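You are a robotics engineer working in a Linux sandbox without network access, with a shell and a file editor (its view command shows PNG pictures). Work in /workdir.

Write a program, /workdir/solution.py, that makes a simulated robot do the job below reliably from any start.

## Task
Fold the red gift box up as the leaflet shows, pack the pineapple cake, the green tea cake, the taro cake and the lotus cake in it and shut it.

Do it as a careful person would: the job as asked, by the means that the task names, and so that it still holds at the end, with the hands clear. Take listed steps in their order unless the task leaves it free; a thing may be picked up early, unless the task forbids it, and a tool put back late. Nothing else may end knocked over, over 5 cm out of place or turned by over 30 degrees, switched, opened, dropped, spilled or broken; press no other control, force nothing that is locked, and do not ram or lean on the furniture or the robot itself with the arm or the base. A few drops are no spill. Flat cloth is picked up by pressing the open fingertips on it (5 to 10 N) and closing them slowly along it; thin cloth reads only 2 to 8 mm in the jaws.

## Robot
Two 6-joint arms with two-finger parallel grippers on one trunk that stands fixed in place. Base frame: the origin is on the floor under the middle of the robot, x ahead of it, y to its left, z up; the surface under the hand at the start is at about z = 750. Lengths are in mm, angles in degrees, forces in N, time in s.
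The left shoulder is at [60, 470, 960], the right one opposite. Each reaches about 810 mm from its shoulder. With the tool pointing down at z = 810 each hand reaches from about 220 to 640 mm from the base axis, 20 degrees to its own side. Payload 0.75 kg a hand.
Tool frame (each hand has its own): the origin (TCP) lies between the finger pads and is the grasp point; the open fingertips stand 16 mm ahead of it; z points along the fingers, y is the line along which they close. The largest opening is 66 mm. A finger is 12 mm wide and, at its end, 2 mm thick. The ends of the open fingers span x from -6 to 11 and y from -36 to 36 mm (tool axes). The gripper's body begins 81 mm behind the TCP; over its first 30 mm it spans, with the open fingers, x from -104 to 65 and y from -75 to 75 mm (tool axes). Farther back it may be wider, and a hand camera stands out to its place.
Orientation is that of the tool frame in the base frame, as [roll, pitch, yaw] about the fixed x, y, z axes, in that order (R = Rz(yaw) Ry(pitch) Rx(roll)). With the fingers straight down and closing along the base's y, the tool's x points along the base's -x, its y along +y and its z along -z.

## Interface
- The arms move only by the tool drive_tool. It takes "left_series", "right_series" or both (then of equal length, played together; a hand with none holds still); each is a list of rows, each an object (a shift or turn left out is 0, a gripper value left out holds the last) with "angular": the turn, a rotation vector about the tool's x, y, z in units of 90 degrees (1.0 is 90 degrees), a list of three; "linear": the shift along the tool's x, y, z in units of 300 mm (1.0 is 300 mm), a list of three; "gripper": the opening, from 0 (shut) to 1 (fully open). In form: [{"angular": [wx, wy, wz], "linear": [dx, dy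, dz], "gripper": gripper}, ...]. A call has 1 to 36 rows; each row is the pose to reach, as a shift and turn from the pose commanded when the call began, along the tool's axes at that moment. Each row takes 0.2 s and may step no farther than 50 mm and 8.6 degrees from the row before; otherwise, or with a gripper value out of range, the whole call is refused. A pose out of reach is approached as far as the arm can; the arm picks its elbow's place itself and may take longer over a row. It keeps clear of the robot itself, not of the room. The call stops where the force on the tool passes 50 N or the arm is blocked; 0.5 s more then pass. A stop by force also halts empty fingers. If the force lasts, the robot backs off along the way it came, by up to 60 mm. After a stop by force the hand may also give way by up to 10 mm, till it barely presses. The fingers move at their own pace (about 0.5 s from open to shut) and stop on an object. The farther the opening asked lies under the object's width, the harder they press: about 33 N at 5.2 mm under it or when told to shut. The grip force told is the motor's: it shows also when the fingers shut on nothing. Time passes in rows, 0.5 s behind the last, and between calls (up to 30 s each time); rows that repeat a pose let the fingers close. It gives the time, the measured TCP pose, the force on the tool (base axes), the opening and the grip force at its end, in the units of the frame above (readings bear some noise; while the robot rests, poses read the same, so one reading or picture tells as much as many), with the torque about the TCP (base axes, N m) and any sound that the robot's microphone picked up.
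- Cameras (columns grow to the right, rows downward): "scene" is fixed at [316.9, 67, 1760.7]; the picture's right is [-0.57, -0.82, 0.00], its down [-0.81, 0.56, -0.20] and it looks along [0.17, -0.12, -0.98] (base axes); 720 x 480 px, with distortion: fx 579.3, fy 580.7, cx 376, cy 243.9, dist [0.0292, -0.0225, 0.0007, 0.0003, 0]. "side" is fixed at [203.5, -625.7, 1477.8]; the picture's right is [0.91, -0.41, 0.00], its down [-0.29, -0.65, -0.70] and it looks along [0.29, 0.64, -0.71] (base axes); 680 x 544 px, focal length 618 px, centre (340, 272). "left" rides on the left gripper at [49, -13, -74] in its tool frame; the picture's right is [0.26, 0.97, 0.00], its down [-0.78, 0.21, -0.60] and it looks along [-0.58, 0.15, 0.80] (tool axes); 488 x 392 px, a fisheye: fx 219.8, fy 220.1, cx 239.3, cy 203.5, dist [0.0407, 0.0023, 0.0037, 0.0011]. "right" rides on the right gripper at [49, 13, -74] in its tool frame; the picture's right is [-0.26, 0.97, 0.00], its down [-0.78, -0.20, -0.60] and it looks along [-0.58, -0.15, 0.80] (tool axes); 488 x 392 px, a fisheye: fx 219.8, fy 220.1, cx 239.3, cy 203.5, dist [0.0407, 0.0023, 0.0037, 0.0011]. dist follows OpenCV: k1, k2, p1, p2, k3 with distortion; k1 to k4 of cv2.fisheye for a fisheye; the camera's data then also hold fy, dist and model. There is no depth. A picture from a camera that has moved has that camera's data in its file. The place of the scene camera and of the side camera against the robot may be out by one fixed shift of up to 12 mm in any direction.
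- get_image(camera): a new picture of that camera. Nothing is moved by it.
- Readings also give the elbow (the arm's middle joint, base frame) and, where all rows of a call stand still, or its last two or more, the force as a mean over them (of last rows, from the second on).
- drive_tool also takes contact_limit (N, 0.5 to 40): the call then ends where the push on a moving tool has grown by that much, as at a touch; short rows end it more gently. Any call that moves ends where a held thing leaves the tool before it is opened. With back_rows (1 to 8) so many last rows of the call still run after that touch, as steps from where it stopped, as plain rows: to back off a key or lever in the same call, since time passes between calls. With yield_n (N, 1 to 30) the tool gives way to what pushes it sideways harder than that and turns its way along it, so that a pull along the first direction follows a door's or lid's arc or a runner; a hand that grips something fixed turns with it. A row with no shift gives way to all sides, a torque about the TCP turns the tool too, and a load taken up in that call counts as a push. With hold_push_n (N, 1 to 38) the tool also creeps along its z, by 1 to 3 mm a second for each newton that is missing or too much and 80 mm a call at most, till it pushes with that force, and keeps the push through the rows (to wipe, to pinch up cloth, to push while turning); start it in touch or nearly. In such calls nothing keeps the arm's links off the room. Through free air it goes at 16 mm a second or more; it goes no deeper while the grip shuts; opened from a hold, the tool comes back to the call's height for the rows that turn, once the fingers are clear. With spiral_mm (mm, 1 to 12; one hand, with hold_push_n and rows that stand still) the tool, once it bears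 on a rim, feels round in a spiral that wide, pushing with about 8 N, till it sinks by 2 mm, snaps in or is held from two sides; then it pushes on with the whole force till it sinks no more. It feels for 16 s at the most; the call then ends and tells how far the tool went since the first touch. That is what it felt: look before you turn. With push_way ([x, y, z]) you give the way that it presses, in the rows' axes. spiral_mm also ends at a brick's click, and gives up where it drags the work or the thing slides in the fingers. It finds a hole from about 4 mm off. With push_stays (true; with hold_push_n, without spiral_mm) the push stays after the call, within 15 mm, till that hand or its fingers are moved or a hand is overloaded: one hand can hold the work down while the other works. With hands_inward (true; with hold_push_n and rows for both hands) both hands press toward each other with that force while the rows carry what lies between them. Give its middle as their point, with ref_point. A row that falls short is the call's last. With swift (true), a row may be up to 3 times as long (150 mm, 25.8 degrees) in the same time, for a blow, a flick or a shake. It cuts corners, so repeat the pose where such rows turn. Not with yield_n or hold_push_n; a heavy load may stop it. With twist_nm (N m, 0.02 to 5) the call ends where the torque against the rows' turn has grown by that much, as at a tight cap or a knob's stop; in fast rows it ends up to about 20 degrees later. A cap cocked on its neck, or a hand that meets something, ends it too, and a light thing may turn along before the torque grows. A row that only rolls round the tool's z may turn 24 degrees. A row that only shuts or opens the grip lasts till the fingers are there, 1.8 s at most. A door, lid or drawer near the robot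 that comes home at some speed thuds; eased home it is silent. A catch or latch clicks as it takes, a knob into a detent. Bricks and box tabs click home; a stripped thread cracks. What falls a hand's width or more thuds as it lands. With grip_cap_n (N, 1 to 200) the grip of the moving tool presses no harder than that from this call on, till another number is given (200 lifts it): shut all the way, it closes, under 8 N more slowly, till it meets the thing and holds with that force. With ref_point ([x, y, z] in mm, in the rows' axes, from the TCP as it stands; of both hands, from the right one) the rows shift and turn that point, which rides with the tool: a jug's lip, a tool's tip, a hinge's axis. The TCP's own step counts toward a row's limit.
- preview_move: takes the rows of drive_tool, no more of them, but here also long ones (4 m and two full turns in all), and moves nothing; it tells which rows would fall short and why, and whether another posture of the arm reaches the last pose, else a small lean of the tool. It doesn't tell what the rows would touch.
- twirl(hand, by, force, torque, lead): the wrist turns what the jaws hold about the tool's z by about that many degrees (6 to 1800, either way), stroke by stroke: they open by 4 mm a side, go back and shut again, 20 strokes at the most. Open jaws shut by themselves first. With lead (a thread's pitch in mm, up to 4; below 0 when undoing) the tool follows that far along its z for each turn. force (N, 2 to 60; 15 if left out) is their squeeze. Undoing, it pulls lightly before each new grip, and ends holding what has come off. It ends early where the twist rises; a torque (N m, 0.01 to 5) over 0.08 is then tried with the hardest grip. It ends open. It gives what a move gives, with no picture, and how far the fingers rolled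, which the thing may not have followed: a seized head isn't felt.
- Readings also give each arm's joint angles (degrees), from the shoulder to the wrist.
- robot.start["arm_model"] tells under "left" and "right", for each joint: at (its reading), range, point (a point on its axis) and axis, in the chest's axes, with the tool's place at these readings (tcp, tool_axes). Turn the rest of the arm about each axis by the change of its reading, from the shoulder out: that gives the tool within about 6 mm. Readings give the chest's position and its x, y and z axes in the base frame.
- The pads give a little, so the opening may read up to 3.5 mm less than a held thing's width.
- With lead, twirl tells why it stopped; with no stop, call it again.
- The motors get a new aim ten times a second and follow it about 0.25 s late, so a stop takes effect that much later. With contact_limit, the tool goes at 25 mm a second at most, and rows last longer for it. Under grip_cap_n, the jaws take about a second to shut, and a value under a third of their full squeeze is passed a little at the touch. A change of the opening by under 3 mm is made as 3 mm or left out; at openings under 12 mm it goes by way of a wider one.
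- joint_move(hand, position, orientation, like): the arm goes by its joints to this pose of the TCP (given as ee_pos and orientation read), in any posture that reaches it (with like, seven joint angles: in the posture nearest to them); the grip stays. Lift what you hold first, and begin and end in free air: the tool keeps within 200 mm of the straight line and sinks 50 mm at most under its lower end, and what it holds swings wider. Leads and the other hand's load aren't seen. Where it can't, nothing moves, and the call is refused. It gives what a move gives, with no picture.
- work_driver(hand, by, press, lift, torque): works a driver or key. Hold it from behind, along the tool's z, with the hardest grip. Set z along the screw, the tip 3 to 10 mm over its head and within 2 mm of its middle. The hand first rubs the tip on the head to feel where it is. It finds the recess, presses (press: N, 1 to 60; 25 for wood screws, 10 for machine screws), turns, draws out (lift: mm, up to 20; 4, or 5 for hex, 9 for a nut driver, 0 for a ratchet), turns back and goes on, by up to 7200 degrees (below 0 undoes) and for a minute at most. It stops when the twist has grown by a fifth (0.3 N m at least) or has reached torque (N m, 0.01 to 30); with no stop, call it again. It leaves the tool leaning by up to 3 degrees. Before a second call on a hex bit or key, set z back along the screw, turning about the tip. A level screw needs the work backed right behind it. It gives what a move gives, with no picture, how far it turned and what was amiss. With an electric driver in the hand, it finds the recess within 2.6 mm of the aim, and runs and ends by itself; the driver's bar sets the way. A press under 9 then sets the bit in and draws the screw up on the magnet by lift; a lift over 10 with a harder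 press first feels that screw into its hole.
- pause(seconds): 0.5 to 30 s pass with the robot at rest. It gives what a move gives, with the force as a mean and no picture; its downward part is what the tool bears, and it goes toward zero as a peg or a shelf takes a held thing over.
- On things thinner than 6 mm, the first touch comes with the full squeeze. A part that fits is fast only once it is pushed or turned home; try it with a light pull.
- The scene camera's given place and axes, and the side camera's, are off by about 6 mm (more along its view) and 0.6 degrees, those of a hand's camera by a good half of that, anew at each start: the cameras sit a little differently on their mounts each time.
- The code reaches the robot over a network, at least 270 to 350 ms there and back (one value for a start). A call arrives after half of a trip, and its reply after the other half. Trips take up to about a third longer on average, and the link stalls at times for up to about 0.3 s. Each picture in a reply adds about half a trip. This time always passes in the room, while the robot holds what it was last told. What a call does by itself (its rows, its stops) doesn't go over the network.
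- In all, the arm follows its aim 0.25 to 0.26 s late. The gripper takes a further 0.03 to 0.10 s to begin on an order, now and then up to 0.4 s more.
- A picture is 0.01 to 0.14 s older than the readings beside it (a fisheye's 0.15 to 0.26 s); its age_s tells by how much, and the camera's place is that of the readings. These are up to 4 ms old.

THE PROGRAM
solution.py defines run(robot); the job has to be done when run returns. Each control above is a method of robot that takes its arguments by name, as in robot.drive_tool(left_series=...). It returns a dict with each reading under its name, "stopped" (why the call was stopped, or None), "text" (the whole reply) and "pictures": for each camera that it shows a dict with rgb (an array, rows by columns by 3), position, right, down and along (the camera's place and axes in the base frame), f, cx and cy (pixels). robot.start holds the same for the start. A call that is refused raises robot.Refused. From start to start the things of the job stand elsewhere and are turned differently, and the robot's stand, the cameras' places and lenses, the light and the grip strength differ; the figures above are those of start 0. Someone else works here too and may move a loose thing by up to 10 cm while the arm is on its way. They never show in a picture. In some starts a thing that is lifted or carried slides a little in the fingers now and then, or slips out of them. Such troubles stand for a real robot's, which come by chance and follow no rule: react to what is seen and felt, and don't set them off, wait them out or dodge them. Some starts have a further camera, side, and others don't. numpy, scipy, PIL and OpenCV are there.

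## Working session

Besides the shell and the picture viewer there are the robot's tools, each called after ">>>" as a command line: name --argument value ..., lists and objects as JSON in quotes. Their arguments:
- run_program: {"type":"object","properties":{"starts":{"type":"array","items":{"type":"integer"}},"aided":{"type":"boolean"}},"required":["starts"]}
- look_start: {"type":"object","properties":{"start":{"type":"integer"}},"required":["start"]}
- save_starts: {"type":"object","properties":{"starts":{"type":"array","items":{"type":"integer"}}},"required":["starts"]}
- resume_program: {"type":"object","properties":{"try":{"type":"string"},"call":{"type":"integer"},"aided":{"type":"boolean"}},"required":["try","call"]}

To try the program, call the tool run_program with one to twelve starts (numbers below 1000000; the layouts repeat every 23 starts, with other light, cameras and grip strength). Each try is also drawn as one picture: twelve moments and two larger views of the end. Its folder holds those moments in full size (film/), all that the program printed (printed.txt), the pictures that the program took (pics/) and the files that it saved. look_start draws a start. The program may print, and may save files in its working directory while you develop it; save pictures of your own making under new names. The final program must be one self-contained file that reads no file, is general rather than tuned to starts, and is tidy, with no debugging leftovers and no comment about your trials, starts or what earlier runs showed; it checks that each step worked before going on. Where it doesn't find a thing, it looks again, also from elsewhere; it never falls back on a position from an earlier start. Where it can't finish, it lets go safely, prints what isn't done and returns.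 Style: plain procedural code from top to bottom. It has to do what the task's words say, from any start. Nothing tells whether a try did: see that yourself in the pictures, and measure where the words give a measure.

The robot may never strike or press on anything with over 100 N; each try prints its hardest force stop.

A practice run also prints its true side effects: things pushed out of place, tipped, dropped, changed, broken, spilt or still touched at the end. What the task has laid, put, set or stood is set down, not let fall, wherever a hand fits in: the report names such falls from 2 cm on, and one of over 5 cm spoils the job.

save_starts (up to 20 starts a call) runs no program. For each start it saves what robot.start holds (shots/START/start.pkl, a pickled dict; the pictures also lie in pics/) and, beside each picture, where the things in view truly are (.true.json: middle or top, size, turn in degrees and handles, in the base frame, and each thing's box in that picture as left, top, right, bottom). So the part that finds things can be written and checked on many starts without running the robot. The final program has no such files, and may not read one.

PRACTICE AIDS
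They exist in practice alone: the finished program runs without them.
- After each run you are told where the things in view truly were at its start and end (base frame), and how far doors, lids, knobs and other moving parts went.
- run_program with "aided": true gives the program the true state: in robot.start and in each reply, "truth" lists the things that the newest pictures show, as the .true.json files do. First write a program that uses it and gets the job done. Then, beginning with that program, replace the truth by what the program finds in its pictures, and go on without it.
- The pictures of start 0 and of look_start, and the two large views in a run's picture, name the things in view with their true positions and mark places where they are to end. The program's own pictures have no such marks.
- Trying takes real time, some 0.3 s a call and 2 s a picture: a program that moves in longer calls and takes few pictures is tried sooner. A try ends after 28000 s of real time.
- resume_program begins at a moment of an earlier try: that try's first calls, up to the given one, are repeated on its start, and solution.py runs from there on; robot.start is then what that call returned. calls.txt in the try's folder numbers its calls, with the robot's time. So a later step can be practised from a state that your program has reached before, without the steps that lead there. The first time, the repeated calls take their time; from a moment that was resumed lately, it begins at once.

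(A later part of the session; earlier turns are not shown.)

View /workdir/v/m.png

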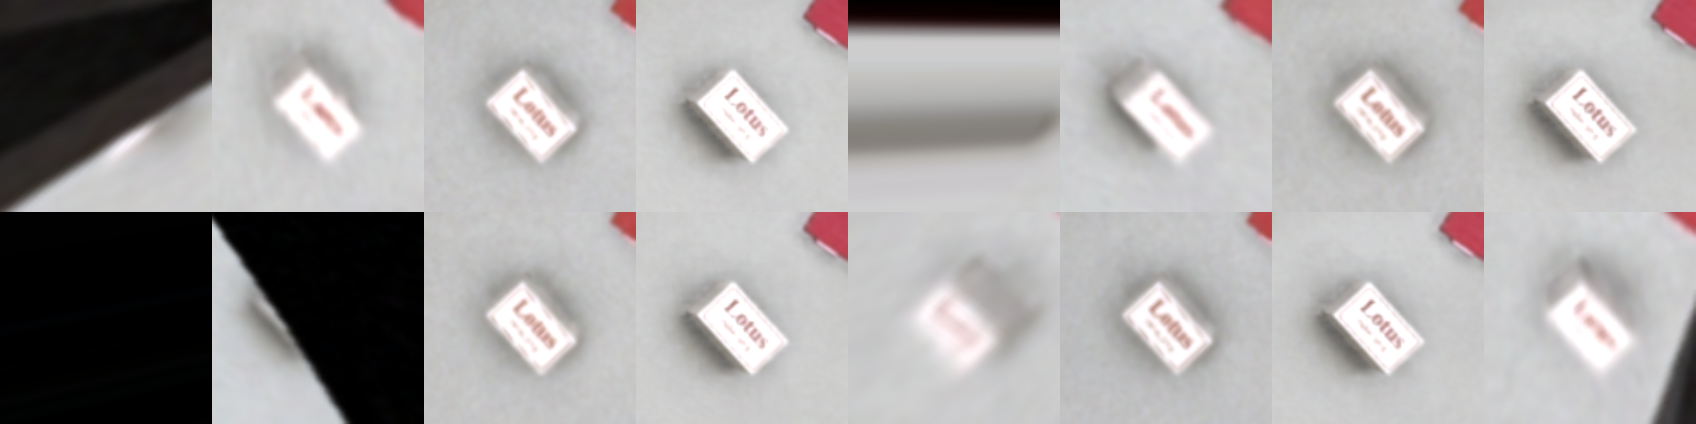

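```bash
cd /workdir/dev && wc -l k.py b.py m.py c.py v.py t.py s.py p.py l.py z.py dbg.py && cat p.py
```

```text
  119 k.py
  123 b.py
  213 m.py
  136 c.py
  104 v.py
  172 t.py
  386 s.py
  230 p.py
  116 l.py
  192 z.py
  111 dbg.py
 1902 total


# ---------------------------------------------------------------- the cakes

FACES = [(54.0, 33.0, 22.0), (54.0, 22.0, 33.0), (33.0, 22.0, 54.0)]


def patch(pic, frame, half):
    """Logarithm of the picture on a frame's xy plane, one cell a millimetre."""
    X, Y = np.mgrid[-half:half + 1, -half:half + 1]
    at = project(pic, apply(inv(pic["pose"]) @ frame, np.stack([X, Y, 0 * X], -1))).astype(np.float32)
    return np.log(cv2.remap(redness(pic)[1], at[..., 0], at[..., 1], cv2.INTER_LINEAR, borderMode=cv2.BORDER_REPLICATE) + 0.1)


def fit_face(pic, xy, size, reach=22):
    """The best match of a carton's top face near a place: how sharply the colour changes all round it, and its pose."""
    a, b, half = int(size[0]), int(size[1]), reach + 32
    long, short = (a - 4) // 2 | 1, (b - 4) // 2 | 1

    def match(yaw):
        frame = level(*xy, STATE["box"][2, 3] + size[2], np.radians(yaw))
        image = cv2.GaussianBlur(patch(pic, frame, half), (0, 0), 0.8)
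        image -= 0.8 * image.mean(2, keepdims=True)
        ends = np.linalg.norm(cv2.blur(np.gradient(image, axis=0), (short, 1)), axis=2)
        sides = np.linalg.norm(cv2.blur(np.gradient(image, axis=1), (1, long)), axis=2)
        edges = [np.roll(ends, (k, s * (short // 2)), (0, 1)) for k in (a // 2, a // 2 - a) for s in (1, -1)]
        edges += [np.roll(sides, (s * (long // 2), k), (0, 1)) for k in (b // 2, b // 2 - b) for s in (1, -1)]
        score = (8 / np.sum(1 / (np.array(edges) + 1e-6), 0))[32:-32, 32:-32]
        i, j = np.unravel_index(np.argmax(score), score.shape)
        return score[i, j], yaw, frame @ shift(i - reach + a % 2 / 2, j - reach + b % 2 / 2, 0)

    yaw = max(map(match, range(0, 180, 5)), key=FIRST)[1]
    return max(map(match, range(yaw - 3, yaw + 4)), key=FIRST)[::2]


def tint(pic, top, size):
    """Colour of a top face against the table round it: red and blue over green, and brightness."""
    image = patch(pic, top, 55)
    a, b = int(size[0] / 2) - 3, int(size[1] / 2) - 3
    ring = np.vstack([image[0], image[-1], image[:, 0], image[:, -1]])
    table = np.median(ring[ring.min(1) >= np.median(ring.min(1))], 0)
    r, g, b = np.mean(image[55 - a:56 + a, 55 - b:56 + b], (0, 1)) - table
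    return np.array([r - g, b - g, g])


TINTS = {"pineapple": (0.16, -0.92), "green tea": (-0.29, -0.38), "taro": (0.16, 0.33), "lotus": (0.06, -0.045)}


def check_cake(pic, name, xy, reach=22):
    """The named cake near a place in a picture: the sharpness of its edges, its top face and its size; None if it isn't there."""
    found = []
    for size in FACES:
        sharpness, top = fit_face(pic, xy, size, reach)
        colour = tint(pic, top, size)
        odd = np.log(complex(*colour[:2]) / complex(*TINTS[name]) + 1e-9)
        if sharpness > 0.006 and abs(odd.real) < 1.1 and abs(odd.imag) < 0.55 and colour[2] > -1.1:
            found.append((sharpness * (1 if size == FACES[0] else 0.6), top, size))
    return max(found, key=FIRST, default=None)


def confirm_cake(pics, name, xy):
    """Like check_cake, for the fit that the other pictures bear out best, and with the sum of their sharpness."""
    fits = sorted(filter(None, (check_cake(pic, name, xy, 14) for pic in pics)), key=FIRST)
    backed = [(sum(sharpness for sharpness, T, faces in fits[:i] if faces == size and alike(T, top, 9)), top, size)
              for i, (_, top, size) in enumerate(fits)]
    return max(backed, key=FIRST, default=(0, None, None))


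def alike(A, B, within):
    """Whether two poses of a cake's top face are nearly the same."""
    return np.linalg.norm((A - B)[:2, 3]) < within and abs(A[:2, 0] @ B[:2, 0]) > 0.975


def spot_cakes(pics):
    """For each cake, the places where the pictures agree on a blot of its tint, the likeliest first."""
    sums, count = dict.fromkeys(TINTS, 0), 0.3
    for pic in pics:
        red, even = (from_above(pic, image, STATE["box"][2, 3] + 18, 3.0) for image in redness(pic))
        seen = even.max(2) > 0.35
        card = cv2.dilate(cv2.erode(np.uint8(red > 0.2), np.ones((4, 4))), np.ones((11, 11))) > 0
        chroma = np.log((even[..., ::2] + 0.1) / (even[..., 1:2] + 0.1)) * (seen & ~card)[..., None]
        table = [cv2.medianBlur(np.uint8(np.clip(128 + 400 * chroma[..., k], 0, 255)), 35) / 400 - 0.32 for k in (0, 1)]
        for name, colour in TINTS.items():
            share = (chroma[..., 0] - table[0] + 1j * (chroma[..., 1] - table[1])) / complex(*colour)
            blot = np.clip(share.real - 0.7 * np.abs(share.imag), -1, 1) * (seen & ~card) * np.where(np.abs(share) < 6, 1, -1)
            sums[name] += seen * (cv2.blur(blot, (11, 11)) - 2 * np.abs(cv2.blur(blot, (35, 35))))
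        count += seen
    places = {}
    for name in TINTS:
        score = cv2.GaussianBlur(sums[name] / count, (0, 0), 1.5)
        peaks = np.argwhere((score == cv2.dilate(score, np.ones((21, 21)))) & (score > 0.1))
        spots = [3.0 * at - [0, 750] for at in sorted(peaks, key=lambda at: -score[tuple(at)])]
        places[name] = [xy for xy in spots if 200 < xy[0] < 760 and abs(xy[1]) < 650][:4]
    return places


def find_cakes(names):
    """Look the table over, from other places if need be, till the named cakes are found."""
    pics, missing = [], list(names)
    for waists, enough in (((35, 0), 0.025), ((-20, 55), 0.02), ((15, 70), 0.01)):
        for waist in waists:
            for hands in ([HANDS] if waist < 40 else [HANDS[:1], HANDS[1:]]):
                rows = {hand: swing(hand, np.r_[np.radians(waist) * (hand in hands), HOME[1:]], 66) for hand in HANDS}
                send({hand: rows[hand] + rows[hand][-1:] for hand in HANDS})
                pics += [snap(name) for name in hands + tuple(STATE["fixed"])]
        places = spot_cakes(pics)
        for name in list(missing):
            support, *fit = max((confirm_cake(pics, name, xy) for xy in places[name]), key=FIRST, default=[0])
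            if support > enough:
                STATE["cakes"][name] = fit
                missing.remove(name)
        if not missing:
            return pics
    raise Trouble("not found: " + ", ".join(missing))


def choose_grasp(top, packing):
    """The hand and the fingertips' pose on a cake, best on its ends; for packing upright and on its ends."""
    choices = []
    for hand in HANDS:
        for quarter in (1, 3) if packing else range(4):
            for tilt in (0,) if packing else (0, 15, -15, 30, -30, 40, -40):
                grasp = shift(0, 0, -5) @ turn(2, quarter * np.pi / 2) @ turn(1, np.radians(180 + tilt)) @ shift(0, 0, 5 if packing else 9)
                T = top @ grasp
                way = [T, T @ shift(0, 0, -80)] + [shift(6, -6 * SIDE[hand], z) @ T for z in (0, 45)]
                if all(reachable(hand, P) for P in way) and apply(T, HAND_CORNERS[HAND_CORNERS[:, 2] < 0])[:, 2].min() > STATE["box"][2, 3] + 32:
                    q = joints_for(hand, T)
                    choices.append((abs(tilt) / 15 - 3 * (quarter % 2) + abs(q[5]) / 2 - SIDE[hand] * top[1, 3] / 100, hand, grasp))
    return min(choices, key=FIRST)[1:] if choices else None


def pick(name, packing):
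    """Go over a cake, look at it from there, and take it gently; gives the hand and its grasp."""
    for _ in range(5):
        top, size = STATE["cakes"][name]
        choice = choose_grasp(top, packing)
        if choice is None:
            raise Trouble("the %s cake is out of reach" % name)
        hand, grasp = choice
        above = top @ grasp @ shift(0, 0, -80)
        send({hand: swing(hand, joints_for(hand, above), 66), other(hand): swing(other(hand), HOME)})
        settle(hand, 2)
        fit = check_cake(snap(hand), name, top[:2, 3])
        if fit is None:
            find_cakes([name])
            continue
        STATE["cakes"][name] = fit[1:]
        seen = fit[1] @ turn(2, np.pi * (fit[1][:2, 0] @ top[:2, 0] < 0))
        if fit[2] == size and alike(seen, top, 12):
            break
    else:
        raise Trouble("the %s cake doesn't stay in its place" % name)
    move(hand, seen @ grasp @ shift(0, 0, -28))
    settle(hand)
    move(hand, seen @ grasp, speed=40)
    settle(hand)
    move(hand, grip=0, grip_cap_n=1.5)
    STATE["carrying"] = hand, shift(0, 0, 4) @ seen @ grasp
    move(hand, shift(0, 0, 34) @ seen @ grasp, speed=60)
    if abs(STATE["reply"][hand + "_grip_width"] - np.abs(grasp[:2, 1]) @ size[:2]) > 8:
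        raise Trouble("the %s cake isn't in the fingers" % name)
    return hand, grasp


def set_down(hand, T, grip):
    """Lower a cake to a pose and open as it arrives, so that the fingers never bear down on it."""
    move(hand, shift(0, 0, 26) @ T, speed=60)
    settle(hand)
    STATE["carrying"], low = None, shift(0, 0, 2.5) @ T
    send({hand: route(hand, [low], 24) + route(hand, [low], grip=grip)})


def in_the_way(xy, margin=0):
    """Whether a cake there would be met by the blank on its way, or by the hands at work."""
    start, goal = ((T @ MIDDLE)[:2, 3] for T in (STATE["box"], STATE["bench"]))
    return min(np.linalg.norm(np.linspace(start, goal, 12) - xy, axis=1) - np.linspace(265, 290, 12)) < margin


def park(name):
    """Set a cake down on a free place beside the work, within easy reach."""
    hand, grasp = pick(name, False)
    start, size = ARM[hand]["aim"] @ inv(grasp), STATE["cakes"][name][1]
    others = [top[:2, 3] for key, (top, _) in STATE["cakes"].items() if key != name]
    spots = [np.array([x, SIDE[hand] * y]) for x in range(340, 521, 30) for y in range(300, 581, 35)]
    spots = [xy for xy in spots if not in_the_way(xy, 30) and on_table(xy, 60) and all(np.linalg.norm(xy - p) > 105 for p in others)]
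    for xy in sorted(spots, key=lambda xy: xy[0] + abs(xy[1])):
        for spin in np.radians([0, 30, -30, 60, -60, 90, -90, 120, -120]):
            path = [shift(*(t * (xy - start[:2, 3])), 0) @ start @ turn(2, t * spin) for t in np.linspace(0, 1, 9)]
            goal = shift(0, 0, -34) @ path[-1]
            if all(reachable(hand, T @ grasp) for T in path + [goal]) and reachable(hand, goal @ grasp @ shift(0, 0, -65)):
                move(hand, *[T @ grasp for T in path], speed=140)
                set_down(hand, goal @ grasp, 66)
                STATE["cakes"][name] = goal, size
                return release(hand, 66)
    raise Trouble("there is no free place for the %s cake" % name)


def pack(name, u, v):
    """Set a cake down on the floor of the box."""
    if choose_grasp(STATE["cakes"][name][0], True) is None:
        park(name)
    hand = choose_grasp(STATE["cakes"][name][0], True)[0]
    goal = level(STATE["bench"][0, 3] + 10, 45 * SIDE[hand], STATE["box"][2, 3], np.pi / 2)
    if not reachable(hand, tool([u - 12 * SIDE[hand], v, 90], -UP, [0, 1, 0])):
        bring(goal)
        look()
    hand, grasp = pick(name, True)
    size = STATE["cakes"][name][1]
    goals = [STATE["box"] @ level(u, v, CARD + size[2], yaw) @ grasp for yaw in (0, np.pi)]
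    goal = min(goals, key=lambda T: T[0, 0])
    over = shift(0, 0, 70) @ goal
    near = shift(0, SIDE[hand] * 190 - (goal - STATE["box"])[1, 3], 0)
    move(hand, *straight(hand, near @ shift(0, 0, 32) @ goal), near @ over, over, speed=140)
    settle(hand)
    set_down(hand, goal, size[0] + 7)
    STATE["cakes"][name] = goal @ inv(grasp), size
    move(hand, shift(0, 0, 20) @ goal, speed=40)
    move(hand, over, near @ over, grip_cap_n=200)


def packed(u, v):
    """Whether both hands' cameras show a cake at that place in the box."""
    look()
    X, Y = np.mgrid[-20:21:4, -10:11:4]
    points = apply(STATE["box"], np.stack([X + u, Y + v, 0 * X + 23], -1))
    for pic in STATE["pics"][:2]:
        at = project(pic, apply(inv(pic["pose"]), points)).astype(np.float32)
        if np.mean(cv2.remap(redness(pic)[0], at[..., 0], at[..., 1], cv2.INTER_LINEAR) < 0.22) < 0.4:
            return False
    return True
```

```bash
cd /workdir/dev && cat z.py t.py m.py
```

```text
# ---------------------------------------------------------------- the job

def find_blank():
    for _ in range(3):
        STATE["box"] = max((search_blank(snap(name), 750) for name in STATE["fixed"]), key=FIRST)[1]
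        STATE.update(views=[], places=[])
        good = survey()
        if min(good[hand] for hand in HANDS) >= 4:
            return
    raise Trouble("the flat box isn't found")


def clear_bench():
    """Choose the place to work at, and set the cakes that lie in the way aside."""
    find_table(find_cakes(TINTS))
    x = next(x for x in range(int(np.clip((STATE["box"] @ MIDDLE)[0, 3] - 25, 362, 405)), 600, 5) if on_table((x, 0), 65))
    lid = np.sign(STATE["box"][1, 1])
    STATE["bench"] = level(x, -30 * lid, STATE["box"][2, 3], np.pi * (lid < 0))
    for _ in range(10):
        names = [name for name, (top, _) in STATE["cakes"].items() if in_the_way(top[:2, 3])]
        if not names:
            return
        name = min(names, key=lambda name: STATE["cakes"][name][0][0, 3])
        if not attempt(park, name):
            find_cakes([name])
    raise Trouble("the cakes can't be moved out of the way")


def away(goal):
    """How far the box is from a pose."""
    return np.linalg.norm(untwist(inv(goal) @ STATE["box"]) * [1, 1, 1, 200, 200, 200])


def place_blank():
    """Drag the blank to the bench; where the fingertips slip on it, push it by its edge."""
    step, fallback = drag_blank, push_blank
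    look()
    for _ in range(16):
        before = STATE["box"]
        if away(STATE["bench"]) < 34:
            return
        done = attempt(step, STATE["bench"])
        expected = away(before)
        look()
        if not done or away(before) < 0.35 * expected:
            step, fallback = fallback, step
    raise Trouble("the flat box doesn't slide into place")


def raise_wall(name):
    s = np.sign(STATE["box"][1, 1])
    behind, before = HANDS[::int(s)]
    for _ in range(7):
        folds = STATE["folds"]
        if folds[name] > 63:
            return
        if folds["back"] + folds["lid"] < 15:
            attempt(raise_lid, behind)
            look("back lid", "tuck")
        elif name == "front":
            attempt(lift_front_wall if folds["front"] < 15 else press_front_wall, before, s)
            look("front", "fear+", "fear-", "lid")
        else:
            attempt(press_back_wall, behind, s)
            look("back lid", "tuck", "bear+", "bear-")
    raise Trouble("the %s wall doesn't stay up" % name)


def face_box():
    """See that the box stands between the arms with its lid toward the robot."""
    goal = level(max(407, STATE["bench"][0, 3]), 0, STATE["box"][2, 3], np.pi / 2)
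    for limit in (17, 22, 26, 30):
        if away(goal) < limit:
            return
        attempt(turn_box, goal)
        look()
    raise Trouble("the box doesn't turn")


def work_ears(hand, names):
    hold(other(hand), -32 * SIDE[hand], 0)
    for name in names:
        fold_ear(hand, name)
    let_go(other(hand))


def fold_ears(hand, n):
    for _ in range(4):
        names = [name for name in ("fear" + n, "bear" + n) if STATE["folds"][name] < 70]
        if not names:
            return
        face_box()
        attempt(work_ears, hand, names)
        look("front", "back", *names)
    raise Trouble("the ears don't stay in")


def work_side(hand, n):
    holder, far = other(hand), "+-"[n == "+"]
    angles = [STATE["folds"][name + n] for name in ("outer", "top", "inner")]
    if angles[0] < 25:
        hold(holder, -32 * SIDE[hand], 0)
        if sum(angles) < 12:
            pry(hand, crease("inner" + n) @ shift(-3, 0, 0), 54.2, 76)
        elif sum(angles) < 28:
            raise_side(hand, n)
        else:
            lift_side(hand, n)
        let_go(holder)
    elif STATE["folds"]["outer" + far] > 80:
        hold(holder, -38 * SIDE[hand], -18, 20)
        roll_side(hand, n)
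        step_back(holder)
        latch_side(hand, n)
    else:
        roll_side(hand, n, hold_ears(holder, far))
        latch_side(hand, n)


def fold_side(hand, n):
    names = [name + n for name in ("outer", "top", "inner", "fear", "bear")]
    for _ in range(9):
        face_box()
        STATE["heard"] = []
        attempt(work_side, hand, n)
        if not STATE["heard"]:
            STATE["folds"]["top" + n] = min(35, STATE["folds"]["top" + n])
        look("outer%s inner%s" % (n, n), "front", "back")
        if STATE["heard"] and STATE["folds"]["outer" + n] > 80:
            STATE["folds"].update(dict.fromkeys(names, 90))
            STATE["loose"] -= set(names)
            return
    raise Trouble("a side wall doesn't click in")


def pack_cakes():
    look()
    names = sorted(TINTS, key=lambda name: STATE["cakes"][name][0][1, 3])
    for name, (u, v) in zip(names, ((-30, -17), (-30, 25), (30, -17), (30, 25))):
        for _ in range(4):
            attempt(pack, name, u, v)
            if packed(u, v):
                break
            find_cakes([name])
        else:
            raise Trouble("the %s cake isn't packed" % name)


def fold_flaps():
    goal = level(max(430, STATE["bench"][0, 3]), 25, STATE["box"][2, 3], np.pi / 2)
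    for _ in range(10):
        folds = STATE["folds"]
        wings = [(hand, name) for hand, name in zip(HANDS, ("wing+", "wing-")) if folds[name] < 72]
        if away(goal) > 25:
            attempt(bring, goal)
            look()
        elif wings and folds["tuck"] < 25:
            attempt(work_wing, *wings[0])
            look("lid", wings[0][1])
        elif folds["tuck"] < 35:
            attempt(work_tuck)
            look("lid tuck")
        else:
            return
    raise Trouble("the lid's flaps don't stay folded")


def shut_lid():
    for _ in range(4):
        fold_flaps()
        pressed = attempt(work_lid)
        look("lid tuck")
        if pressed and STATE["folds"]["lid"] > 81:
            return
    raise Trouble("the lid doesn't stay shut")


def run(robot):
    job = [("find the flat box", find_blank), ("find the cakes and make room", clear_bench), ("bring the flat box to hand", place_blank),
           ("raise the front wall", raise_wall, "front"), ("raise the back wall", raise_wall, "back"),
           ("turn the left ears in", fold_ears, "left", "+"), ("turn the right ears in", fold_ears, "right", "-"),
           ("roll the left side wall in", fold_side, "left", "+"), ("roll the right side wall in", fold_side, "right", "-"),
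           ("press the side walls home", press_tops), ("pack the cakes", pack_cakes), ("shut the lid", shut_lid)]
    begin(robot)
    while job and attempt(*job[0][1:]):
        job.pop(0)
    if job:
        print("Not done: %s." % "; ".join(map(FIRST, job)))
    else:
        print("The box is folded, packed and shut.")


# ---------------------------------------------------------------- placing the hands

UP, AHEAD = np.array([0, 0, 1.0]), np.array([1.0, 0, 0])


def axes(z, x):
    z = unit(z)
    y = unit(np.cross(z, x))
    return np.c_[np.cross(y, z), y, z]


def tool(p, z, x):
    return STATE["box"] @ pose(axes(z, x), p)


HAND_CORNERS = np.array([(x, s * y, z) for s in (1, -1) for x, y, z in
                         ((-30, 75, -97), (22, 75, -97), (-107, 22, -108), (-107, 22, -152), (63, 26, -85), (0, 36, 0))])


def reachable(hand, T):
    """Whether the arm gets there, with the hand clear of the robot's own platform."""
    corners = apply(T, HAND_CORNERS)
    if np.any((corners[:, 0] < 224) & (corners[:, 2] < 860)):
        return False
    try:
        return joints_for(hand, T)[4] > np.radians(15)
    except Trouble:
        return False


def leaning(hand, p, least=20):
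    """A fingertip pose at p with the hand leaning to its own side, as upright as the reach allows."""
    for tilt in range(least, 46, 5):
        for ahead in (0, 0.2, 0.4):
            T = pose(axes([ahead, -SIDE[hand] * np.tan(np.radians(tilt)), -1], -AHEAD), p)
            if reachable(hand, shift(8, -8 * SIDE[hand], -5) @ T) and reachable(hand, shift(0, 0, 40) @ T):
                return T
    return None


def watching(hand):
    """A posture beside the box from which the hand's camera sees all of it."""
    middle = STATE["box"][:3, 3]
    eye = np.array([middle[0] - 30, middle[1] + 230 * SIDE[hand], middle[2] + 270])
    view = axes(middle + [0, 0, 30] - eye, -SIDE[hand] * AHEAD)
    return joints_for(hand, pose(view, eye) @ turn(0, np.radians(-12)) @ inv(ARM[hand]["mount"]))


def stand_aside():
    rows = {hand: swing(hand, watching(hand), 66) for hand in HANDS}
    send({hand: rows[hand] + rows[hand][-1:] for hand in HANDS})
    for hand in HANDS:
        if ARM[hand]["guessed"]:
            jump(hand, watching(hand))


def look(*groups):
    """Stand aside, take a picture with every camera, and bring the model of the box up to date."""
    if not attempt(stand_aside):
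        stand_aside()
    STATE["pics"] = [snap(name) for name in HANDS + tuple(STATE["fixed"])]
    return update_box(STATE["pics"], groups)


def find_table(pics):
    """Map how far each place lies inside the table's edge."""
    z = STATE["box"][2, 3]
    pale = sum(from_above(pic, np.float32(redness(pic)[1].min(2) > 0.6), z, 5.0) for pic in pics)
    plan = cv2.morphologyEx(np.uint8(pale > 1.5), cv2.MORPH_OPEN, np.ones((7, 7)))
    hull = cv2.fillConvexPoly(np.zeros_like(plan), cv2.convexHull(cv2.findNonZero(plan)), 1)
    STATE["table"] = 5.0 * cv2.distanceTransform(hull, cv2.DIST_L2, 5)


def on_table(p, margin):
    return STATE["table"][np.clip(p[0] / 5, 0, 179).astype(int), np.clip(p[1] / 5 + 150, 0, 299).astype(int)] >= margin


MIDDLE = shift(0, 42, 0)


def drag_blank(goal):
    """Drag the flat blank toward a pose, with the fingertips of both hands pressed on it."""
    spots = [(u, v) for v, wide in ((-80, 110), (-30, 180), (30, 180), (80, 110), (130, 70), (175, 100), (235, 50))
             for u in np.linspace(-wide, wide, 1 + wide // 20)]
    start = STATE["box"] @ MIDDLE
    way = untwist(inv(start) @ goal @ MIDDLE)
    for share in (1, 0.7, 0.5, 0.35, 0.2):
        path = [start @ twist(way * share * t) @ inv(MIDDLE) for t in np.linspace(0, 1, 7)]
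        tracks = [np.array([apply(T, [u, v, CARD + 1]) for T in path]) for u, v in spots]
        tracks = [P for P in tracks if all(295 < p[0] < max(goal[0, 3] + 160, start[0, 3] + 60) and on_table(p, 20) for p in P)]
        usable = [[P for P in tracks if all(leaning(hand, p) is not None for p in P)] for hand in HANDS]
        pairs = [(np.min(P[:, 1] - Q[:, 1]), P, Q) for P in usable[0] for Q in usable[1]]
        apart, *pair = max(pairs, key=lambda pair: pair[0], default=[0])
        if apart > 170:
            break
    else:
        raise Trouble("the flat box can't be reached with both hands")
    poses = {hand: [leaning(hand, p) for p in P] for hand, P in zip(HANDS, pair)}
    send({hand: swing(hand, joints_for(hand, shift(0, 0, 40) @ poses[hand][0]), 0) for hand in HANDS})
    send({hand: route(hand, poses[hand][:1], 50) + route(hand, poses[hand][:1], force=-8 * UP) for hand in HANDS})
    send({hand: [(command_for(hand, blend(A, B, t), 2 * unit(B[:3, 3] - A[:3, 3]) - 8 * UP), 0)
                 for A, B in zip(poses[hand], poses[hand][1:]) for t in (0.33, 0.67, 1)] for hand in HANDS}, contact_limit=30)
    send({hand: route(hand, [poses[hand][-1]]) + route(hand, [shift(0, 0, 40) @ poses[hand][-1]]) for hand in HANDS})
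    STATE["box"] = path[-1]


def make_pushes():
    """Strokes of a fingertip against the blank's edge: its track, and the shift and turn of the blank's middle.

    Places are complex numbers in the blank's own axes; each stroke has nine steps."""
    half = [(0 - 96j, 1j), (45 - 107j, 1j), (95 - 104j, 1j), (152 - 51j, 1j), (183 - 49j, 1j), (152 + 51j, -1j), (183 + 49j, -1j),
            (0 + 258j, -1j), (38 + 258j, -1j), (135 - 72j, -1), (135 + 72j, -1), (200 - 33j, -1), (200, -1), (200 + 33j, -1),
            (120 + 171j, -1), (72 + 223j, -1)]
    pushes = []
    for point, inward in half + [(-np.conj(point), -np.conj(inward)) for point, inward in half]:
        for slant, length in itertools.product((-0.3, 0.01, 0.3), (20, 35, 55, 80, 110, 150)):
            lever, way = point - 42j - 4 * inward, inward * np.exp(1j * slant)
            spin = (np.conj(lever) * way).imag / 115 ** 2
            turns = np.exp(1j * spin * np.linspace(0, length, 9) / abs(way + 1j * spin * lever))
            shifts = way * (turns - 1) / (1j * spin)
            pushes.append([shifts + turns * lever - 9 * inward * (np.arange(9) == 0), shifts, turns])
    return np.transpose(pushes, (1, 0, 2))


PUSHES = make_pushes()
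CORNERS = np.array([complex(u, v - 42) for outline in OUTLINES.values() for u, v in outline if np.hypot(u, v - 42) > 165])


def rate_pushes(place, facing, goal, farthest):
    """For each stroke from a pose of the blank: how far from the goal it ends, its hand, its track and its end."""
    track, middle, turns = place + facing * PUSHES[0], place + facing * PUSHES[1], facing * PUSHES[2]
    miss = np.hypot(np.abs(middle[:, -1] - complex(*goal[:2, 3])), 200 * np.angle(turns[:, -1] / complex(*goal[:2, 0])))
    free = on_table((track.real, track.imag), 15) & (track.real > 292) & (track.real < farthest + 150)
    free &= on_table((middle.real, middle.imag), 45) & (middle.real < farthest + 20)
    for top, _ in STATE["cakes"].values():
        cake = (complex(*top[:2, 3]) - middle[:, 2::2]) / turns[:, 2::2]
        free[:, 2::2] &= np.abs(cake[..., None] - CORNERS).min(2) > 45
        free &= np.abs(track - complex(*top[:2, 3])) > 60
    ease = []
    for hand in HANDS:
        ray = track - complex(60, 470 * SIDE[hand])
        outward = np.diff(np.abs(ray)) / np.abs(np.diff(ray))
        ease.append(np.minimum(0.6 - outward.max(1), (680 - np.abs(ray).max(1)) / 200))
    miss[~free.all(1) | (np.max(ease, 0) < 0)] = np.inf
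    return miss, np.argmax(ease, 0), track, middle[:, -1], turns[:, -1]


def push_blank(goal):
    """Push the flat blank by its edge toward a pose, with the first of the few strokes that lead nearest."""
    start, goal = STATE["box"] @ MIDDLE, goal @ MIDDLE
    farthest = max(start[0, 3], goal[0, 3] + 25)
    miss, hands, tracks, places, facings = rate_pushes(complex(*start[:2, 3]), complex(*start[:2, 0]), goal, farthest)
    plans = beam = [(miss[i], i, places[i], facings[i]) for i in np.argsort(miss)[:max(1, np.isfinite(miss).sum())]]
    for toll in (14, 24, 32):
        longer = []
        for _, first, *end in beam:
            further, _, _, *ends = rate_pushes(*end, goal, farthest)
            longer += [(further[i] + toll, first, ends[0][i], ends[1][i]) for i in np.argsort(further)[:6]]
        beam = sorted(longer, key=FIRST)[:100]
        plans = plans + beam
    best = min(plans, key=lambda plan: plan[0] + 0.1 * miss[plan[1]])[1]
    hand = HANDS[hands[best]]
    poses = [leaning(hand, [p.real, p.imag, start[2, 3] - 1]) for p in tracks[best]]
    if np.isinf(miss[best]) or any(T is None for T in poses):
        raise Trouble("the flat box is out of reach")
    send({hand: swing(hand, joints_for(hand, shift(0, 0, 40) @ poses[0]), 0), other(hand): swing(other(hand), HOME)})
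    move(hand, poses[0], speed=40, force=-1.5 * UP)
    move(hand, *poses, speed=25, force=-1.5 * UP, contact_limit=20)
    move(hand, shift(0, 0, 40) @ poses[-1])
    STATE["box"] = level(places[best].real, places[best].imag, start[2, 3], np.angle(facings[best])) @ inv(MIDDLE)


# ---------------------------------------------------------------- moving the arms

TIP = shift(2.5, 0, 16)
MASSES = [(1, 0.79, [20, 0, 226]), (2, 0.32, [0, 0, 106]), (3, 0.41, [0, 0, 251]), (4, 0.12, [0, 0, 47]),
          (5, 0.85, [-17, 0, 109])]
STIFFNESS = np.array([75.0, 340.0, 270.0, 70.0, 90.0, 15.0])
SAG = np.radians([0, 0.145, 0.09, 0.4, 0.3, 0])
DRAG = np.radians([0.16, 0.33, 0.42, 0.2, 0.2, 0.25])
DRAG_BY_LOAD = np.radians([0, 0.058, 0, 0, 0, 0])
HOME = np.radians([10, -5, 95, 0, 80, 0])
LOWEST = np.radians([-100, -95, 16, -160, 7, -165])
HIGHEST = np.radians([120, 67, 170, 160, 120, 165])

STATE = {}
ARM = {}


class Trouble(Exception):
    """A step could not be done."""


def jacobian(hand, q, point=None, frames=None):
    """Shift (mm) and turn of a point on the arm for each radian of each joint."""
    frames = frames or links(hand, q)
    point = (frames[6] @ TIP)[:3, 3] if point is None else point
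    lines = np.array([frames[i][:3, 1] if i in (1, 2, 4) else -SIDE[hand] * frames[i][:3, 2] for i in range(6)])
    return np.c_[np.cross(lines, point - np.array([F[:3, 3] for F in frames[:6]])), lines].T


def weight_torque(hand, q):
    frames = links(hand, q)
    return sum(-9.81e-3 * mass * jacobian(hand, q, apply(frames[k], at), frames)[2] * (np.arange(6) <= k)
               for k, mass, at in MASSES)


def tip_pose(hand, q=None):
    """Where the fingertips truly are."""
    arm = ARM[hand]
    return arm["base"] @ links(hand, (arm["q"] if q is None else q) + arm["offsets"])[6] @ TIP


def joints_for(hand, T):
    q = solve_joints(hand, inv(ARM[hand]["base"]) @ T @ inv(TIP))
    if q is None or np.any(q < LOWEST) or np.any(q > HIGHEST):
        raise Trouble("a place is out of the %s hand's reach %s" % (hand, q is not None and np.degrees(q)))
    return q - ARM[hand]["offsets"]


def note(reply):
    STATE["reply"] = reply
    for hand in HANDS:
        q = read_joints(reply, hand)
        miss = read_pose(reply, hand)[:3, 3] - links(hand, q)[6][:3, 3]
        J = jacobian(hand, q)[:3]
        ARM[hand]["q"] = q + J.T @ np.linalg.solve(J @ J.T + 1e4 * np.eye(3), miss)
    return reply


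def jump(hand, q):
    """Go to a posture by the joints. This also makes the commanded pose known again."""
    T = links(hand, q)[6]
    note(STATE["robot"].joint_move(hand=hand, position=T[:3, 3].tolist(),
                                   orientation=Rot.from_matrix(T[:3, :3]).as_euler("xyz", degrees=True).tolist()))
    ARM[hand].update(command=T, wanted=q, aim=tip_pose(hand, q), lean=np.zeros(6), trim=np.zeros(6), force=np.zeros(3),
                     guessed=False)


def command_for(hand, T, force):
    """The pose to command so that the soft arm, with its sag and friction, gets to T and pushes there."""
    arm = ARM[hand]
    q = joints_for(hand, T)
    load = weight_torque(hand, q)
    arm["lean"] = np.clip(arm["lean"] + (q - arm["wanted"]) / np.radians(0.1), -1, 1)
    arm.update(wanted=q, aim=T, force=force)
    push = jacobian(hand, q)[:3].T @ force / 1000 / STIFFNESS
    return links(hand, q - SAG * load + arm["lean"] * (DRAG + DRAG_BY_LOAD * np.abs(load)) + push + arm["trim"])[6]


def blend(A, B, t):
    step = untwist(inv(A) @ B)
    return A @ twist(step * t)


def send(commands, **options):
    """Play lists of (commanded pose, opening), one list a hand. Card that gives way in the jaws doesn't end them."""
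    count = max(len(rows) for rows in commands.values())
    queue = [{hand: rows[min(i, len(rows) - 1)] for hand, rows in commands.items()} for i in range(count)]
    while queue:
        part, series = [], {hand + "_series": [] for hand in queue[0]}
        last = {hand: ARM[hand]["command"] for hand in queue[0]}
        while queue and len(part) < 36:
            steps = [untwist(inv(last[hand]) @ queue[0][hand][0]) for hand in last]
            n = 1 + int(max(max(np.linalg.norm(v[:3]) / 45, np.linalg.norm(v[3:]) / np.radians(8)) for v in steps))
            row = {hand: (blend(last[hand], T, 1 / n), grip) for hand, (T, grip) in queue[0].items()}
            ways = {hand: untwist(inv(ARM[hand]["command"]) @ row[hand][0]) / np.repeat([300, np.pi / 2], 3) for hand in last}
            if max(np.linalg.norm(v.reshape(2, 3), axis=1).max() for v in ways.values()) > 0.97:
                break
            for hand, v in ways.items():
                series[hand + "_series"].append({"linear": v[:3].tolist(), "angular": v[3:].tolist(), "gripper": float(row[hand][1] / 66)})
                last[hand] = row[hand][0]
            part.append(row)
            queue = queue[n == 1:]
        reply = note(STATE["robot"].drive_tool(**series, **options))
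        STATE["heard"] += [line for line in reply["text"].splitlines() if "click" in line]
        for hand in last:
            ARM[hand]["command"], ARM[hand]["grip"] = part[-1][hand]
        if reply["stopped"]:
            held = {hand: (arm["command"], arm["grip"]) for hand, arm in ARM.items()}
            for hand, arm in ARM.items():
                arm.update(command=links(hand, arm["q"] - SAG * weight_torque(hand, arm["q"]))[6], guessed=True)
            slip = re.search(r"row (\d+).*held thing left", reply["stopped"])
            if STATE["carrying"] or not slip:
                raise Trouble(reply["stopped"])
            queue = [{**held, **row} for row in part[int(slip[1]) - 1:] + queue]


def route(hand, poses, speed=100, grip=None, force=(0, 0, 0)):
    """Commands along straight lines through the given fingertip poses, at a speed in mm/s."""
    arm = ARM[hand]
    poses = [arm["aim"]] + list(poses)
    steps = [untwist(inv(A) @ B) for A, B in zip(poses, poses[1:])]
    ends = np.cumsum([max(np.linalg.norm(v[:3]), 120 * np.linalg.norm(v[3:]), 1e-6) for v in steps])
    n = max(2, int(np.ceil(ends[-1] / (0.2 * speed))))
    marks = np.linspace(0, ends[-1], n + 1)[1:]
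    if ends[-1] / n > 5:
        marks = np.r_[marks[:-1], ends[-1] - np.array([0.35, 0.08, 0]) * ends[-1] / n]
    before, rows = arm["force"], []
    for k, t in enumerate(np.interp(marks, np.r_[0, ends], np.arange(len(poses)))):
        i = min(int(t), len(steps) - 1)
        push = before + (np.asarray(force) - before) * min(1, (k + 1) / 2)
        rows.append((command_for(hand, blend(poses[i], poses[i + 1], t - i), push), arm["grip"] if grip is None else grip))
    return rows


def move(hand, *poses, speed=100, grip=None, force=(0, 0, 0), **options):
    send({hand: route(hand, poses or [ARM[hand]["aim"]], speed, grip, force)}, **options)


def settle(hand, within=1.0):
    """In free air, work off what friction has left between the fingertips and their aim."""
    arm = ARM[hand]
    for _ in range(3):
        if np.linalg.norm(tip_pose(hand)[:3, 3] - arm["aim"][:3, 3]) < within:
            break
        miss = arm["wanted"] - arm["q"]
        off = np.abs(miss) * np.linalg.norm(jacobian(hand, arm["q"])[:3], axis=0) > 0.4 * within
        behind = off & (miss * arm["lean"] > 0) & (np.abs(arm["lean"]) > 0.9)
        arm["trim"] = np.clip(arm["trim"] + np.where(behind, miss, 0), -0.01, 0.01)
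        arm["lean"] = np.where(off, np.sign(miss), arm["lean"])
        move(hand)


def swing(hand, q, grip=None):
    """Commands that take the arm to a posture by its joints, without letting the fingertips dip on the way."""
    start = ARM[hand]["wanted"]
    poses = [tip_pose(hand, between) for between in np.linspace(start, q, 2 + int(np.max(np.abs(q - start)) / np.radians(5)))]
    lowest = min(poses[0][2, 3], poses[-1][2, 3], 900)
    ARM[hand]["trim"] = np.zeros(6)
    return route(hand, [shift(0, 0, max(0, lowest - T[2, 3])) @ T for T in poses[1:]], 170, grip)


def straight(hand, T):
    """Poses on the straight line to T, turned the way round that the wrist can go."""
    ends = ARM[hand]["aim"][:3, 3], T[:3, 3]
    postures = np.linspace(ARM[hand]["wanted"], joints_for(hand, T), 9)
    return [pose(tip_pose(hand, q)[:3, :3], p) for q, p in zip(postures, np.linspace(*ends, 9))]


def recover():
    """Let go, draw both hands back from whatever they touch, and take up the home posture."""
    for hand in HANDS:
        ARM[hand].update(wanted=ARM[hand]["q"], aim=tip_pose(hand), force=np.zeros(3))
    if STATE["carrying"]:
        (hand, T), STATE["carrying"] = STATE["carrying"], None
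        with contextlib.suppress(Trouble, STATE["robot"].Refused):
            if note(STATE["robot"].pause(seconds=2.5))[hand + "_grip_width"] > 15:
                move(hand, shift(0, 0, 75 + (T - tip_pose(hand))[2, 3]) @ tip_pose(hand))
                move(hand, *straight(hand, shift(0, 0, 75) @ T), T)
    widths = {hand: STATE["reply"][hand + "_grip_width"] for hand in HANDS}
    for back in (0, 70):
        for hand in HANDS:
            with contextlib.suppress(Trouble, STATE["robot"].Refused):
                T = ARM[hand]["aim"]
                if T[2, 3] < 960:
                    move(hand, shift(0, 0, 2 + back / 3) @ T @ shift(0, 0, -back), grip=min(66, widths[hand] + 22) * (widths[hand] > 0.7))
    for hand in HANDS:
        jump(hand, HOME)
    send({hand: swing(hand, HOME, 66) for hand in HANDS}, grip_cap_n=200)


def attempt(step, *args):
    """Do a step; where it goes wrong, let go and say so."""
    try:
        step(*args)
        return True
    except (Trouble, STATE["robot"].Refused) as why:
        print("%s: %s" % (step.__name__, why))
        recover()
        return False


def begin(robot):
    STATE.update(robot=robot, heard=[], fixed={}, views=[], folds=dict(FLAT), loose=set(), cakes={}, carrying=None)
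    for hand in HANDS:
        mount = inv(read_pose(robot.start, hand) @ TIP) @ camera_pose(robot.start["pictures"][hand])
        ARM[hand] = dict(base=np.eye(4), offsets=np.zeros(6), given_mount=mount, mount=mount, grip=66.0)
    for name in ("scene", "side"):
        if name in robot.start["pictures"]:
            STATE["fixed"][name] = camera_pose(robot.start["pictures"][name])
    for hand in HANDS:
        jump(hand, HOME)
```

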